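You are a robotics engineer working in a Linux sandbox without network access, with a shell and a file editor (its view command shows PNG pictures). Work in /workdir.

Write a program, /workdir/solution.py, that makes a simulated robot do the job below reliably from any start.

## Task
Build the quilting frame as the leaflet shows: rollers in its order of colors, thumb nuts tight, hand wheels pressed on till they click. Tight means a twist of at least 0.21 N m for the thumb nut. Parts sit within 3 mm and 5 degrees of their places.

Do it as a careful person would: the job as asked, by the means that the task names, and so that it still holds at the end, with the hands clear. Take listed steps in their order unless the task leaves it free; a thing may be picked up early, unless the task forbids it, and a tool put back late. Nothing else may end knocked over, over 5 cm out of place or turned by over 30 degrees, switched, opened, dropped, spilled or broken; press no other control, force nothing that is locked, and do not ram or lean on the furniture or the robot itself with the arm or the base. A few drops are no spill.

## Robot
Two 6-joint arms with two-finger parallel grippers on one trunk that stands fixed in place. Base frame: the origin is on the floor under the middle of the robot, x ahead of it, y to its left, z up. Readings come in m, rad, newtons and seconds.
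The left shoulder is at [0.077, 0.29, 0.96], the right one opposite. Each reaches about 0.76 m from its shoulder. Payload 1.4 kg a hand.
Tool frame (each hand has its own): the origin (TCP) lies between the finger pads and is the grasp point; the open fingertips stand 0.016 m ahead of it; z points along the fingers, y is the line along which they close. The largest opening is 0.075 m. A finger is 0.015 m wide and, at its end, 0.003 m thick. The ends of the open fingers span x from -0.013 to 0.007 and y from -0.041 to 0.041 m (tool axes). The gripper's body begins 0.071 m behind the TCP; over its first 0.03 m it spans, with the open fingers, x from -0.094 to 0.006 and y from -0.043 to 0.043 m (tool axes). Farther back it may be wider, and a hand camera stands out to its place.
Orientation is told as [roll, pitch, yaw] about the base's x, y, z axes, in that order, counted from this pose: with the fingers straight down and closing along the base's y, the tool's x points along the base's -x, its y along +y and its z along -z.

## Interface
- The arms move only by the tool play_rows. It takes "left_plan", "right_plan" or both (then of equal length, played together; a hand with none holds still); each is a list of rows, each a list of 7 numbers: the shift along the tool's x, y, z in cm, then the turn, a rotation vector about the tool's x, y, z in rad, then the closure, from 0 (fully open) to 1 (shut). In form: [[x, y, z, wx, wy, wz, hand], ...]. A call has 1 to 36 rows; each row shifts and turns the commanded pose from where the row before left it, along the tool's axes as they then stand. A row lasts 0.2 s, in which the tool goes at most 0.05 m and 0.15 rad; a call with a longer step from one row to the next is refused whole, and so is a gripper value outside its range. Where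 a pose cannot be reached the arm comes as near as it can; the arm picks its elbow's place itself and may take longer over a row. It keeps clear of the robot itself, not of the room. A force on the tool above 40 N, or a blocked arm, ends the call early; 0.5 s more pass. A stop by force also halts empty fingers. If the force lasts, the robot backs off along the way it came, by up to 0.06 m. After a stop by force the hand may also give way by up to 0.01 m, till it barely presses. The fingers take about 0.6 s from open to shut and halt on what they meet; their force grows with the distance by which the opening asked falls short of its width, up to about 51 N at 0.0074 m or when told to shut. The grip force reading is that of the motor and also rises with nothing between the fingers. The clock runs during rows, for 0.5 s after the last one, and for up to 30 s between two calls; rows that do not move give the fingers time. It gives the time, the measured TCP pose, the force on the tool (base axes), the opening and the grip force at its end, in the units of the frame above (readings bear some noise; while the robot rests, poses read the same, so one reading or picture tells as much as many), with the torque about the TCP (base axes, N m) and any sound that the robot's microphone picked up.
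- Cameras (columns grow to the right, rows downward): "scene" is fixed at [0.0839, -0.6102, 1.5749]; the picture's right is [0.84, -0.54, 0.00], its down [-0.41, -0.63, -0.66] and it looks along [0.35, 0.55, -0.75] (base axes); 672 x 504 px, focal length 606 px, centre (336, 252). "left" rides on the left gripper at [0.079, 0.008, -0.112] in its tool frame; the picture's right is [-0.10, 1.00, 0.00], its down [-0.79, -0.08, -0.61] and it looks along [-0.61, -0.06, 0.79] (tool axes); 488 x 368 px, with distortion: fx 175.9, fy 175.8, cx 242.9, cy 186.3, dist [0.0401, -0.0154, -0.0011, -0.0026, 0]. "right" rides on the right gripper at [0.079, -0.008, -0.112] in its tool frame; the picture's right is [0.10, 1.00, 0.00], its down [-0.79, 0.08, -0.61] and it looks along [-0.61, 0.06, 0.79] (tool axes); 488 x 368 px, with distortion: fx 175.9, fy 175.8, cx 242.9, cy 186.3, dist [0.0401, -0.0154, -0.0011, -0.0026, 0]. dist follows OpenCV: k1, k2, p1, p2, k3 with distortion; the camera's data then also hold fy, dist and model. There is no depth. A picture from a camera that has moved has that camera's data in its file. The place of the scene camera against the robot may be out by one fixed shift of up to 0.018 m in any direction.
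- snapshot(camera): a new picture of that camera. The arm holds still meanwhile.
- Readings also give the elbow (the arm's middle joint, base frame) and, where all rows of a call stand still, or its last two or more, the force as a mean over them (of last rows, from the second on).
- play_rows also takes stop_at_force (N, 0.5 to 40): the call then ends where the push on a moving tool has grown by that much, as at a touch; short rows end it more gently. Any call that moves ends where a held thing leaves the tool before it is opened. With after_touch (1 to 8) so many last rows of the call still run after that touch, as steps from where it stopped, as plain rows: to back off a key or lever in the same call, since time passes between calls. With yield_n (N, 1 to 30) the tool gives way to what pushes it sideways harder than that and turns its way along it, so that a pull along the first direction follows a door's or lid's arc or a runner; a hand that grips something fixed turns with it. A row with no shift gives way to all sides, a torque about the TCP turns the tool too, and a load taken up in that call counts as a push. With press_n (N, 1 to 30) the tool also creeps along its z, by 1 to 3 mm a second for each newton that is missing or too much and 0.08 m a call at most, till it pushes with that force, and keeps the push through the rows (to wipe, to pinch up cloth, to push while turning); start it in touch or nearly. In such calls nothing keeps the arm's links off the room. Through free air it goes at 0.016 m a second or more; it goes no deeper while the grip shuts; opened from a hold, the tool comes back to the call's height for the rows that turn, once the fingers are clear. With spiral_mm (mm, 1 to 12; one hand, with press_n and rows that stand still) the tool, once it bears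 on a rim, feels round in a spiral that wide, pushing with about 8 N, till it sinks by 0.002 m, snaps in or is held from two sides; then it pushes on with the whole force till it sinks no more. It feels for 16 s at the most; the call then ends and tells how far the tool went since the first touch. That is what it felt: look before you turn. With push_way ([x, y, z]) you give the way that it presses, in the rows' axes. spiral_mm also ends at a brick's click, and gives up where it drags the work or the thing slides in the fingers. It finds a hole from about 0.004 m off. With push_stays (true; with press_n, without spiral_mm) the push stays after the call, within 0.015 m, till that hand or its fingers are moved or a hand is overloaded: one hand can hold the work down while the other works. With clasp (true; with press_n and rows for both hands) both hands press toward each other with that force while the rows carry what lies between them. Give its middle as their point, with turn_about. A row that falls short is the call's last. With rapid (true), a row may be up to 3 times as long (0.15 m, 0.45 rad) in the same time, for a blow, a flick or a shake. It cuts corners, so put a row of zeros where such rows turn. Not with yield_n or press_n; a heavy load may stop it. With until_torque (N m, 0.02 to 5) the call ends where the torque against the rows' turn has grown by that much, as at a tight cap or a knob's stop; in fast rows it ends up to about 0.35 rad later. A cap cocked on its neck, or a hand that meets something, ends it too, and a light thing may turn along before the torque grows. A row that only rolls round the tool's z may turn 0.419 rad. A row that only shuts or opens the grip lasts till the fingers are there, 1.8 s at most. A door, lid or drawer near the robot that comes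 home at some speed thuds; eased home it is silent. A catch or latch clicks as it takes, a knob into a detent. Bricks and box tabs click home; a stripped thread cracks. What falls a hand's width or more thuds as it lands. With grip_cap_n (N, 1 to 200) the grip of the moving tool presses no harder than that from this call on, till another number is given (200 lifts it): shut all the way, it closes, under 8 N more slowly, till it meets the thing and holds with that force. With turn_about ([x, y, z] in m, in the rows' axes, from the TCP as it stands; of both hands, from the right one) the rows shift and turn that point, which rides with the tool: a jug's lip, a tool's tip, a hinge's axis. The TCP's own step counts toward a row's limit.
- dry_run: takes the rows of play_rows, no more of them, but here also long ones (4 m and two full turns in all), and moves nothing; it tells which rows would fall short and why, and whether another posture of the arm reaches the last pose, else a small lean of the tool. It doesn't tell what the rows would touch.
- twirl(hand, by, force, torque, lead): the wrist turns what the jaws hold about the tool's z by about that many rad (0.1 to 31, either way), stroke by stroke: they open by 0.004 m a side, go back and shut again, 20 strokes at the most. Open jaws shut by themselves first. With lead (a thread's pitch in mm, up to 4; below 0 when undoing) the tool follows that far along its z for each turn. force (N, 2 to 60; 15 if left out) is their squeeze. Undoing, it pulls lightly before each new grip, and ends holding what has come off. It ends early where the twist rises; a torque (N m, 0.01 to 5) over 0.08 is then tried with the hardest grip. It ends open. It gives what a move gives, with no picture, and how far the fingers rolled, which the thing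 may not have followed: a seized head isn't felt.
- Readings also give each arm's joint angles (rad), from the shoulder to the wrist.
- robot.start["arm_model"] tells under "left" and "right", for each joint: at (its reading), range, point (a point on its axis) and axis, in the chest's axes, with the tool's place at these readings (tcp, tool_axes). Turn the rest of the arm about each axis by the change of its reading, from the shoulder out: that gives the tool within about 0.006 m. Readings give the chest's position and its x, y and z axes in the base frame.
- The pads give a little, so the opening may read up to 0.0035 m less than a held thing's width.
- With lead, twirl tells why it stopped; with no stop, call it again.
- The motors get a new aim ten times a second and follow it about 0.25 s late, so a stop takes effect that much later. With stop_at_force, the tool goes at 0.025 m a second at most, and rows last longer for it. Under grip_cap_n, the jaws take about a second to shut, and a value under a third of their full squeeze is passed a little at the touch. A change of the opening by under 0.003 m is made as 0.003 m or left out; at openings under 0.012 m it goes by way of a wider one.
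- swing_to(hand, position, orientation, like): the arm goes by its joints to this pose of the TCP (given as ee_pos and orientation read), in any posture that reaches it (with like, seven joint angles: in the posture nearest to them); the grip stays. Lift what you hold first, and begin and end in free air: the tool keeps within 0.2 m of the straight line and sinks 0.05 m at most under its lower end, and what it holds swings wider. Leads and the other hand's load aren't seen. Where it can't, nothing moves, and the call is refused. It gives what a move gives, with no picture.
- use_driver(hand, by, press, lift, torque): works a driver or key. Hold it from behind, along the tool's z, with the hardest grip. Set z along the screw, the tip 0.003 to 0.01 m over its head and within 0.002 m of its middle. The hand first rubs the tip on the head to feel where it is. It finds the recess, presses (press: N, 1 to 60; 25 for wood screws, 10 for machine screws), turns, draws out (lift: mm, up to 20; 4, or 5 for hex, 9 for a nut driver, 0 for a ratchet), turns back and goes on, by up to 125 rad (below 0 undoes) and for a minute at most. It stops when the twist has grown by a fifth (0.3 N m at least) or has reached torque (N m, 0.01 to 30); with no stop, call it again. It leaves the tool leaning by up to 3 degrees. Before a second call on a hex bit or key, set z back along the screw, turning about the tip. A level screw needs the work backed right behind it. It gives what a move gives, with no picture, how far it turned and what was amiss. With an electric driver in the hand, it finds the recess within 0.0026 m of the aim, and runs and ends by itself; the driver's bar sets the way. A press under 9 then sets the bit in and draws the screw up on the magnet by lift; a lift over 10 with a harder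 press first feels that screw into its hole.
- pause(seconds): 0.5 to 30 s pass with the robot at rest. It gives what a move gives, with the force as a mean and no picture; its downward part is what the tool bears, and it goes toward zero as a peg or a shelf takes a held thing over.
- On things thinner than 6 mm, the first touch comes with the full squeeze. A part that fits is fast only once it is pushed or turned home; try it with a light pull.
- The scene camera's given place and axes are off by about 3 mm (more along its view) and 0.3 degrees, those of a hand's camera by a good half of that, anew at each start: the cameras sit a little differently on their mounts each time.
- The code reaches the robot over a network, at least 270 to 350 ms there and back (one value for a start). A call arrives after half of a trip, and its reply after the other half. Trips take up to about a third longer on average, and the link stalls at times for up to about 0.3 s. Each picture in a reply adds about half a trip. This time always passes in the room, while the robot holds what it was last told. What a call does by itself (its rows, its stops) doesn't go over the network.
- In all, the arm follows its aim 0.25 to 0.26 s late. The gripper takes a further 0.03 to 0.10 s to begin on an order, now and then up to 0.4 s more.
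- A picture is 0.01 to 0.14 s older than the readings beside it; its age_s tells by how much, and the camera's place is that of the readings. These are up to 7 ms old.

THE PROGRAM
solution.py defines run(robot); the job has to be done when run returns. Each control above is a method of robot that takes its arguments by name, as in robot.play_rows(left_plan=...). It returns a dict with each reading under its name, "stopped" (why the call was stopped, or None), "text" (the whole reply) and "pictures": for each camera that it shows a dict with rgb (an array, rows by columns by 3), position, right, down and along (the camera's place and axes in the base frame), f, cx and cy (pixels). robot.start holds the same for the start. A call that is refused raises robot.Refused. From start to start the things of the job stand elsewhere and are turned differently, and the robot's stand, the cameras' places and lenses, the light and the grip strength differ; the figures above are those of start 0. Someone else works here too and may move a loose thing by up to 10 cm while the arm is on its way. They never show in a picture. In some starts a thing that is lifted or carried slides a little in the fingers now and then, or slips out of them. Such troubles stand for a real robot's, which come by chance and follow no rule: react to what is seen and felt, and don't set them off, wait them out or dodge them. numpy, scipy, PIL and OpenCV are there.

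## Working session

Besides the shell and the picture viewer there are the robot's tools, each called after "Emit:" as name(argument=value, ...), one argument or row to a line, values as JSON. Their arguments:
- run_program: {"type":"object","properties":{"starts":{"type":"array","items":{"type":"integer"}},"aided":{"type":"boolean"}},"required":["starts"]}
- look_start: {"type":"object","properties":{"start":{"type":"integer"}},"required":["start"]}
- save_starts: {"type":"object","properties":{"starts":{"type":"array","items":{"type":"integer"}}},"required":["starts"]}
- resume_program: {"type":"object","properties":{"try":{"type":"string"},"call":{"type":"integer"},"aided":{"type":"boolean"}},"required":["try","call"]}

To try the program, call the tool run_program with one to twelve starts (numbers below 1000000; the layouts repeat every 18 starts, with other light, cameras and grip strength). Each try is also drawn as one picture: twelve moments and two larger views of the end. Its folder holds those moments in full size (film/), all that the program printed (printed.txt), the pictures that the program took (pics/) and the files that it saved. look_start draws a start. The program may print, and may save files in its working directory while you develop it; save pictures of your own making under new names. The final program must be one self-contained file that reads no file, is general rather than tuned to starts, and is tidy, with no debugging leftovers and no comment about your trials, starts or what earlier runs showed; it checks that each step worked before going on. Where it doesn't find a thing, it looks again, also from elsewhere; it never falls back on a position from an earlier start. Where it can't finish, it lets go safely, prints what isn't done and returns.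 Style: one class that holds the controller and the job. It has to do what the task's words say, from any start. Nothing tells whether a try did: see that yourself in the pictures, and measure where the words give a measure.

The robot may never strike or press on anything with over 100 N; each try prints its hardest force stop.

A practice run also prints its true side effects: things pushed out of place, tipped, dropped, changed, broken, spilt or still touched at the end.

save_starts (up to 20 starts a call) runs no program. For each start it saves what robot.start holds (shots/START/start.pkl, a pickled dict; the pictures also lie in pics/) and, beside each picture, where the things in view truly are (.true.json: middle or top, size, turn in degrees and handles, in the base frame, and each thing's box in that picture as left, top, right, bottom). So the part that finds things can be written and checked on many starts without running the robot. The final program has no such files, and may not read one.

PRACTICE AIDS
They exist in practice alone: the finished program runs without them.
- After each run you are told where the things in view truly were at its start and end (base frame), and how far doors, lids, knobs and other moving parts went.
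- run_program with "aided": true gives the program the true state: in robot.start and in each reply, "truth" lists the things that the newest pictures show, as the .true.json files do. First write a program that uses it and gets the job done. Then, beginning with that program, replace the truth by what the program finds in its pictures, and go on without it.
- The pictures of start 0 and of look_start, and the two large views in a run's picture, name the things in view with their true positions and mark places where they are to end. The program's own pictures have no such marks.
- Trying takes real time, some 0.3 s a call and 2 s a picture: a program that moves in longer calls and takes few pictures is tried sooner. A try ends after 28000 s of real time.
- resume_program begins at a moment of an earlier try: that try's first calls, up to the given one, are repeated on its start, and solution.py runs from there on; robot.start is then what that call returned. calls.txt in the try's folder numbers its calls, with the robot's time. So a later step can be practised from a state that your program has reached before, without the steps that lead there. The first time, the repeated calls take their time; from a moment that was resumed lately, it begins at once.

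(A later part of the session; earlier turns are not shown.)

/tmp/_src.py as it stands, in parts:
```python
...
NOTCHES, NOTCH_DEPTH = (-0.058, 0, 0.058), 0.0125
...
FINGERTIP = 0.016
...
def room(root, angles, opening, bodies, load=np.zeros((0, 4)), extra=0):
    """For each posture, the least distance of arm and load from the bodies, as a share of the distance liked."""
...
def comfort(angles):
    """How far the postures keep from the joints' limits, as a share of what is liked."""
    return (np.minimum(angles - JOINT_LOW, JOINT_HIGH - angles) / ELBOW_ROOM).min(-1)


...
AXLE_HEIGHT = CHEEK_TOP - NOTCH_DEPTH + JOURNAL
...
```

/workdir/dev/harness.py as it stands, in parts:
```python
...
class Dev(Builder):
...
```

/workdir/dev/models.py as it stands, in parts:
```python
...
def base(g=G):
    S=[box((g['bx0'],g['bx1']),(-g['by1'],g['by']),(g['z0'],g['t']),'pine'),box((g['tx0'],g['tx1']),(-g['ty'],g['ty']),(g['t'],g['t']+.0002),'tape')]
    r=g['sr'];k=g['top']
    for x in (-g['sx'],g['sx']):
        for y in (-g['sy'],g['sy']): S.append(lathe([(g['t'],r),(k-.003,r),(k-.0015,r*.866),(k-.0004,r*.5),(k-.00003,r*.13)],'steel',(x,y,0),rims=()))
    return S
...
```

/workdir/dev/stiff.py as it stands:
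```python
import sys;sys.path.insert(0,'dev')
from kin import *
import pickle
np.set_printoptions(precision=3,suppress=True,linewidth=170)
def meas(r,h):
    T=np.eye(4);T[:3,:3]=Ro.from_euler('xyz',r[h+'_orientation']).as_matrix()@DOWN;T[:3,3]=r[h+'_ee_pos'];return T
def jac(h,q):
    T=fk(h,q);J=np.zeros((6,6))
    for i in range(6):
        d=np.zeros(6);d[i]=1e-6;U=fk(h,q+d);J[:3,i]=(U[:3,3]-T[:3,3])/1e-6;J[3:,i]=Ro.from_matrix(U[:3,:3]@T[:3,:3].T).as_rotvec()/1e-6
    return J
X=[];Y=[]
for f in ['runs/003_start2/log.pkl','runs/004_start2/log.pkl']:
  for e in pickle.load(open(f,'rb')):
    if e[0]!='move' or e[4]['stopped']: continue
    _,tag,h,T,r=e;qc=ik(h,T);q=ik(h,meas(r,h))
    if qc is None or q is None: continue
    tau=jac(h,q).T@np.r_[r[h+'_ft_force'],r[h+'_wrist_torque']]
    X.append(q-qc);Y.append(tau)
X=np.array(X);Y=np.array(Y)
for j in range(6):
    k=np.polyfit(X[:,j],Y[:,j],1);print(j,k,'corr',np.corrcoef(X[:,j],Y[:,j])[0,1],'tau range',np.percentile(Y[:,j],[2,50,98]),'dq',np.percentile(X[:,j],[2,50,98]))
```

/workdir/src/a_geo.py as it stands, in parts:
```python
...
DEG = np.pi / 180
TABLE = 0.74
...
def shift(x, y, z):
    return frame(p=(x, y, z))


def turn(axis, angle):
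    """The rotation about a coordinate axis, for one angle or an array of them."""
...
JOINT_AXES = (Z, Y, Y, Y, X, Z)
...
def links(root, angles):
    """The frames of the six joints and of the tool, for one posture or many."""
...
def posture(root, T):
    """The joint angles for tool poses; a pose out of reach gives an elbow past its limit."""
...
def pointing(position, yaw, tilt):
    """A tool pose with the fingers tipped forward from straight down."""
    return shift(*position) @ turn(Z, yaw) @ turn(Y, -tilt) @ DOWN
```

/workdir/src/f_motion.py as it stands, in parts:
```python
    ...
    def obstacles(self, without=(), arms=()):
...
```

```bash
cd /workdir && grep -v ' look ' runs/021_start2/log.txt | cut -c1-220; python3 dev/stiff.py
```

```text
[463 t=1007 w=729]   truth base belief-true [-1.4 -0.7 -0.1] yaw -12.9 [0.503, -0.025, 0.792] -102.0 0 [0.74, 0.845]
[464 t=1013 w=731]   steer r err [-2.1 -2.3 -1.6 -0.5  0.3  0.1] F [2.1, 2.1, -1.3] z 108.0
[466 t=1016 w=733]   steer r err [-1.7 -2.2 -0.2 -0.6  0.2  0. ] F [0.9, 0.5, -2.1] z 109.4
[467 t=1017 w=736]   jaws [('r', 0, 0.0269, 59.2)]
[469 t=1019 w=743] turn 0 [-0.09, 0.16, 0.33] [-4.0, -3.1, -0.1] [-1.2 -2.8 -0.7 -0.5  0.1  2.7] ([0.39, -0.103, 0.837], 50.0, [-102.0]) 0.0269
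[471 t=1021 w=752] turn 1 [-0.32, -0.23, 0.8] [-3.2, 0.2, -0.2] [-0.6 -3.2 -1.1 -0.3  0.4  4.9] ([0.39, -0.103, 0.837], 50.0, [-102.0]) 0.0269
[473 t=1023 w=761] turn 2 [0.05, -0.39, 0.63] [-2.5, 0.0, -0.8] [-1.4 -3.5 -1.2 -0.3  0.5  3.9] ([0.39, -0.103, 0.837], 50.0, [-102.0]) 0.0266
[475 t=1026 w=772] turn 3 [-0.05, -0.5, 0.58] [-5.4, -1.7, -0.2] [-2.2 -3.3 -1.  -0.4  0.6  3.9] ([0.39, -0.103, 0.837], 50.0, [-102.0]) 0.0264
[477 t=1028 w=780] turn 4 [0.0, -0.35, 0.45] [-8.3, -4.2, -0.8] [-3.2 -3.5 -0.8 -0.5  0.7  2.9] ([0.39, -0.102, 0.837], 50.0, [-102.0]) 0.0258
[479 t=1030 w=789] turn 5 [0.12, 0.09, 0.25] [0.8, 0.7, -0.4] [-4.2 -3.1 -0.8 -0.7  0.9  2.4] ([0.39, -0.102, 0.837], 50.0, [-102.0]) 0.0253
[481 t=1032 w=798] turn 6 [0.0, -0.07, 0.56] [-8.2, -2.7, 0.5] [-4.1 -3.5 -0.9 -0.7  0.9  3.6] ([0.39, -0.102, 0.837], 50.0, [-102.0]) 0.025
[483 t=1034 w=808] turn 7 [-0.18, 0.01, 0.83] [-2.1, 1.4, -0.8] [-4.2 -4.  -0.8 -0.7  0.9  5.1] ([0.39, -0.102, 0.837], 50.0, [-102.0]) 0.025
[485 t=1037 w=818] turn 8 [-0.85, -0.04, 1.08] [-5.7, 1.9, -0.2] [-3.6 -1.9 -0.9 -0.3  0.8  5.7] ([0.391, -0.1, 0.837], 49.0, [-104.0]) 0.0253
[487 t=1039 w=828] turn 9 [-0.68, -0.18, 1.27] [1.8, 7.6, 0.8] [-2.9 -1.6 -0.9  0.1  0.6  6.9] ([0.392, -0.099, 0.837], 48.0, [-105.0]) 0.0253
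[489 t=1041 w=838] turn 10 [-0.58, 0.02, 0.73] [4.7, 7.2, 1.7] [-2.2 -0.2 -0.7  0.3  0.2  4.2] ([0.393, -0.099, 0.837], 42.0, [-110.0]) 0.0254
[491 t=1043 w=848] turn 11 [-0.7, -0.09, 1.15] [-3.1, 3.8, 0.2] [-1.6  0.1 -0.9  0.3  0.2  6.1] ([0.394, -0.099, 0.837], 41.0, [-111.0]) 0.0254
[493 t=1046 w=858] turn 12 [-0.61, -0.03, 1.36] [3.1, 7.1, 0.7] [-1.1  0.6 -0.9  0.3  0.   7.6] ([0.394, -0.098, 0.837], 40.0, [-112.0]) 0.0254
[495 t=1048 w=869] turn 13 [-0.4, -0.19, 0.8] [1.5, 5.3, 0.4] [-0.2  0.7 -1.   0.4 -0.   4.5] ([0.396, -0.099, 0.837], 34.0, [-118.0]) 0.0254
[497 t=1050 w=879] turn 14 [-0.74, 0.05, 1.11] [5.1, 7.9, 3.4] [ 0.   0.4 -1.   0.5 -0.3  6.1] ([0.397, -0.099, 0.837], 33.0, [-120.0]) 0.0254
[499 t=1052 w=889] turn 15 [-0.87, 0.16, 1.0] [4.0, 6.7, 2.1] [ 0.4  0.8 -1.   0.6 -0.5  5.2] ([0.397, -0.099, 0.837], 29.0, [-123.0]) 0.0254
[501 t=1055 w=900] turn 16 [-0.82, 0.18, 1.05] [-4.2, 0.9, 0.0] [ 0.4  0.7 -1.1  0.6 -0.7  5.8] ([0.398, -0.1, 0.837], 27.0, [-126.0]) 0.0256
[503 t=1057 w=912] turn 17 [-0.73, 0.15, 1.03] [-0.5, 4.6, 0.2] [ 1.8  1.1 -1.1  0.6 -0.8  6. ] ([0.399, -0.1, 0.837], 24.0, [-128.0]) 0.0256
[505 t=1059 w=923] turn 18 [-0.77, 0.2, 1.16] [-2.2, 2.9, 0.4] [ 1.8  0.8 -1.2  0.6 -1.1  6.3] ([0.399, -0.1, 0.837], 22.0, [-131.0]) 0.0256
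[507 t=1061 w=936] turn 19 [-0.55, -0.19, 1.17] [2.7, 6.3, 1.1] [ 2.8  1.  -1.2  0.6 -1.1  6.3] ([0.4, -0.101, 0.837], 19.0, [-134.0]) 0.0256
[509 t=1064 w=946] turn 20 [-0.64, 0.03, 1.55] [4.8, 7.1, 2.6] [ 3.1  0.4 -1.3  0.5 -1.1  8.9] ([0.4, -0.101, 0.837], 19.0, [-134.0]) 0.0258
[511 t=1066 w=955] turn 21 [-0.57, -0.18, 1.6] [3.4, 6.3, 1.8] [ 2.9  0.8 -1.3  0.7 -1.5  9.1] ([0.4, -0.101, 0.837], 19.0, [-134.0]) 0.0262
[513 t=1068 w=966] turn 22 [-1.03, -0.02, 1.54] [5.0, 7.6, 2.0] [ 4.1  1.1 -1.4  0.9 -1.9  8.5] ([0.401, -0.1, 0.837], 18.0, [-134.0]) 0.0266
[515 t=1070 w=976] turn 23 [-0.63, 0.03, 1.14] [-3.2, 0.9, 0.9] [ 4.9  1.8 -1.3  0.9 -2.1  6.5] ([0.402, -0.101, 0.837], 14.0, [-139.0]) 0.0267
[517 t=1073 w=985] turn 24 [-0.52, 0.29, 0.88] [7.3, 4.7, 2.1] [ 5.5  2.1 -1.1  0.7 -2.1  5. ] ([0.403, -0.102, 0.837], 10.0, [-143.0]) 0.0269
[519 t=1075 w=996] turn 25 [-0.69, 0.23, 1.03] [5.8, 5.4, 1.7] [ 5.9  2.  -1.3  0.6 -2.3  5.5] ([0.403, -0.102, 0.837], 7.0, [-145.0]) 0.0269
0 [2.869 0.023] corr 0.02495688467740668 tau range [-0.374  0.014  0.561] dq [-0.004  0.     0.004]
1 [0.841 0.179] corr 0.008300329219496935 tau range [-0.845  0.143  1.379] dq [-0.012 -0.004  0.011]
2 [7.858 0.034] corr 0.06350935626060242 tau range [-2.21  -0.     2.175] dq [-0.022  0.006  0.018]
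3 [-14.973  -0.071] corr -0.20087674877188286 tau range [-1.795 -0.067  1.69 ] dq [-0.019 -0.004  0.035]
4 [ 0.628 -0.03 ] corr 0.02816577812290178 tau range [-0.214 -0.031  0.135] dq [-0.013 -0.005  0.009]
5 [ 4.144 -0.003] corr 0.6217719113872944 tau range [-0.12  -0.02   0.107] dq [-0.017 -0.003  0.022]
```

```bash
cd /workdir
cat dev/lib.py | head -30; cat > dev/off.py <<'E'
import os,sys,glob
os.chdir('/workdir/v')
src=''.join(open(f).read() for f in sorted(glob.glob('/workdir/src/[a-y]_*.py')))+open('/workdir/dev/harness.py').read()
exec(compile(src,'all','exec'))
os.chdir('/workdir')
def load(ck):
    n,st=pickle.load(open(ck,'rb'));b=Dev.__new__(Dev);vars(b).update(st);b.robot=Bag(n=n,truth=None);return b
E
cat > dev/w1.py <<'E'
exec(open('dev/off.py').read())
b=load('runs/014_start2/ck_k11.pkl')
def lever(arm,angles,P,d):
    *J,_=links(arm.foot,angles)
    return np.stack([np.cross(F[...,:3,k],P-F[...,:3,3])@d for F,k in zip(J,JOINT_AXES)],-1)
b.things=[t for t in b.things if t.kind not in('nut','wheel')]
tilts=np.arange(-30,61,5)*DEG;rolls=np.arange(0,360,10)*DEG
for x,y,yaw in [(.55,-.01,0),(.55,-.01,-12),(.51,-.03,0),(.51,-.03,-12),(.51,-.03,-22),(.49,-.03,10)]:
    b.base.T=shift(x,y,TABLE)@turn(Z,yaw*DEG);B=b.base.T;bodies=b.obstacles();print('STAND',x,y,yaw)
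    for name,side in (('right',-1),('left',1)):
        arm=b.arms[name];out=[]
        for nx in NOTCHES:
            S=B@shift(nx,side*.112,AXLE_HEIGHT if side<0 else .08)@turn(X,-side*90*DEG)
            G=np.array([pointing((0,0,.011 if side<0 else .006),0,t)@shift(0,0,(.006 if side<0 else 0)-FINGERTIP) for t in tilts])
            T=S@turn(Z,rolls)@G[:,None]
            A=posture(arm.root.T,T);A2=posture(arm.root.T,shift(*(S[:3,2]*.03))@T)
            m=np.minimum(np.minimum(comfort(A),comfort(A2)),1);g=m>.1
            if g.any(): m[g]=np.minimum(m[g],room(arm.root.T,A[g],.04 if side<0 else 0,bodies)/.7)
            L=np.abs(lever(arm,A,S[:3,3],S[:3,2]))[...,3:].max(-1)
            sc=np.minimum(m,.7)-5*L;i,j=np.unravel_index(np.where(m>.1,sc,-9).argmax(),m.shape)
            out.append('m%.2f L%3.0f tilt%3.0f roll%4.0f q%s'%(m[i,j],L[i,j]*1e3,tilts[i]/DEG,rolls[j]/DEG,np.rint(A[i,j,3:]/DEG).astype(int)))
        print('  ',name,' | '.join(out))
E
python3 dev/w1.py
```

```text
import sys,os,pickle,glob,time,json
os.environ.setdefault('OPENBLAS_NUM_THREADS','1')
def source(): return ''.join(open(f).read() for f in sorted(glob.glob('/workdir/src/[a-y]_*.py')))
for _f in sorted(glob.glob('/workdir/src/[a-y]_*.py'))[:3]: pass
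open('/tmp/_src.py','w').write(source());exec(compile(source(),'/tmp/_src.py','exec'))
np.set_printoptions(precision=3,suppress=True,linewidth=190)
def snaps(f):
    out=[];last=None
    for e in pickle.load(open(f,'rb')):
        if e[0]=='move': last=e[4]
        else: out.append((e[2],e[3]['pictures'][e[2]],last,e[1]))
    return out
def truth(st):
    seen={}
    for c in ('scene','left','right'):
        for t in json.load(open(f'/workdir/shots/{st%18}/pics/000_{c}.true.json'))['things']: seen[(t['name'],tuple(t['centre']),t['yaw'])]=1
    return list(seen)
MOUNT=pickle.load(open('/workdir/dev/mount.pkl','rb'))
def bgr(v,s=1): return cv2.resize(v.rgb[...,::-1].astype(np.uint8),None,fx=s,fy=s,interpolation=cv2.INTER_CUBIC)
def dots(im,uv,s,col,r=1):
    for p in (np.asarray(uv)+.5)*s-.5:
        if abs(p).max()<5000: cv2.circle(im,tuple(np.rint(p*8).astype(int)),int(8*r),col,-1,cv2.LINE_AA,3)
def up(im,v): return im[::-1,::-1].copy() if v.size[1]==368 else im
class Fake:
    def __init__(s,start): s.start=start
def overlay(v,s=2):
    im=bgr(v,s)
    for e,r in v.edges:
        for lo,hi,c in ((0,.5,(0,255,0)),(.5,1,(0,255,255)),(1,99,(0,0,255))): dots(im,e.pixels[(abs(r)>=lo)&(abs(r)<hi)],s,c)
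    return up(im,v)
STAND 0.55 -0.01 0
   right m0.70 L 10 tilt 20 roll 270 q[-54  70 -86] | m0.70 L  7 tilt 15 roll 350 q[-151   76  -91] | m0.75 L  6 tilt 15 roll 350 q[-136   76  -91]
   left m0.90 L  4 tilt 15 roll  20 q[-152  -74   92] | m0.80 L  1 tilt 15 roll  90 q[-50 -75  94] | m0.93 L  5 tilt 15 roll   0 q[-146  -74   90]
STAND 0.55 -0.01 -12
   right m0.79 L 35 tilt-15 roll  50 q[-82  78  27] | m1.00 L  7 tilt 10 roll 350 q[-168   69  -96] | m0.89 L  5 tilt 10 roll  10 q[-166   70  -86]
   left m0.70 L 15 tilt 20 roll  30 q[-86 -79  58] | m0.74 L 15 tilt 20 roll  30 q[-79 -78  64] | m0.76 L 36 tilt 25 roll  10 q[-117  -74   84]
STAND 0.51 -0.03 0
   right m0.70 L 10 tilt 20 roll 270 q[-52  70 -77] | m0.70 L  9 tilt 20 roll 270 q[-41  70 -78] | m0.95 L 22 tilt 20 roll 350 q[-148   74  -89]
   left m0.68 L 11 tilt 10 roll  10 q[-171  -76   93] | m1.00 L  4 tilt 15 roll  20 q[-151  -72   94] | m0.80 L  4 tilt 15 roll  90 q[-56 -75 102]
STAND 0.51 -0.03 -12
   right m0.66 L 30 tilt 25 roll 280 q[-116   62 -112] | m0.87 L 26 tilt 25 roll 260 q[ -76   65 -111] | m0.96 L  6 tilt 10 roll   0 q[-169   73  -91]
   left m0.76 L 16 tilt 20 roll  30 q[-108  -77   69] | m0.82 L 17 tilt 20 roll  30 q[-101  -77   72] | m0.83 L 17 tilt 20 roll  30 q[-88 -76  75]
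STAND 0.51 -0.03 -22
   right m0.70 L 32 tilt-10 roll  40 q[-161   74  -30] | m0.67 L 26 tilt-10 roll  40 q[-144   77  -24] | m0.87 L 38 tilt-15 roll  50 q[-96  76  12]
   left m0.89 L 29 tilt 25 roll  30 q[-61 -78  39] | m0.69 L 39 tilt 30 roll  40 q[-57 -70  56] | m0.77 L 50 tilt 30 roll  10 q[-114  -76   79]
STAND 0.49 -0.03 10
   right m0.96 L 22 tilt 25 roll 270 q[-23  62 -58] | m1.00 L 21 tilt 25 roll 280 q[-23  64 -59] | m0.82 L 30 tilt 25 roll 340 q[-115   76  -74]
   left m0.79 L 20 tilt 20 roll  40 q[-171  -54  111] | m0.69 L 29 tilt-10 roll 300 q[-119  -76   -8] | m1.00 L  5 tilt 15 roll  20 q[-160  -62  100]
```

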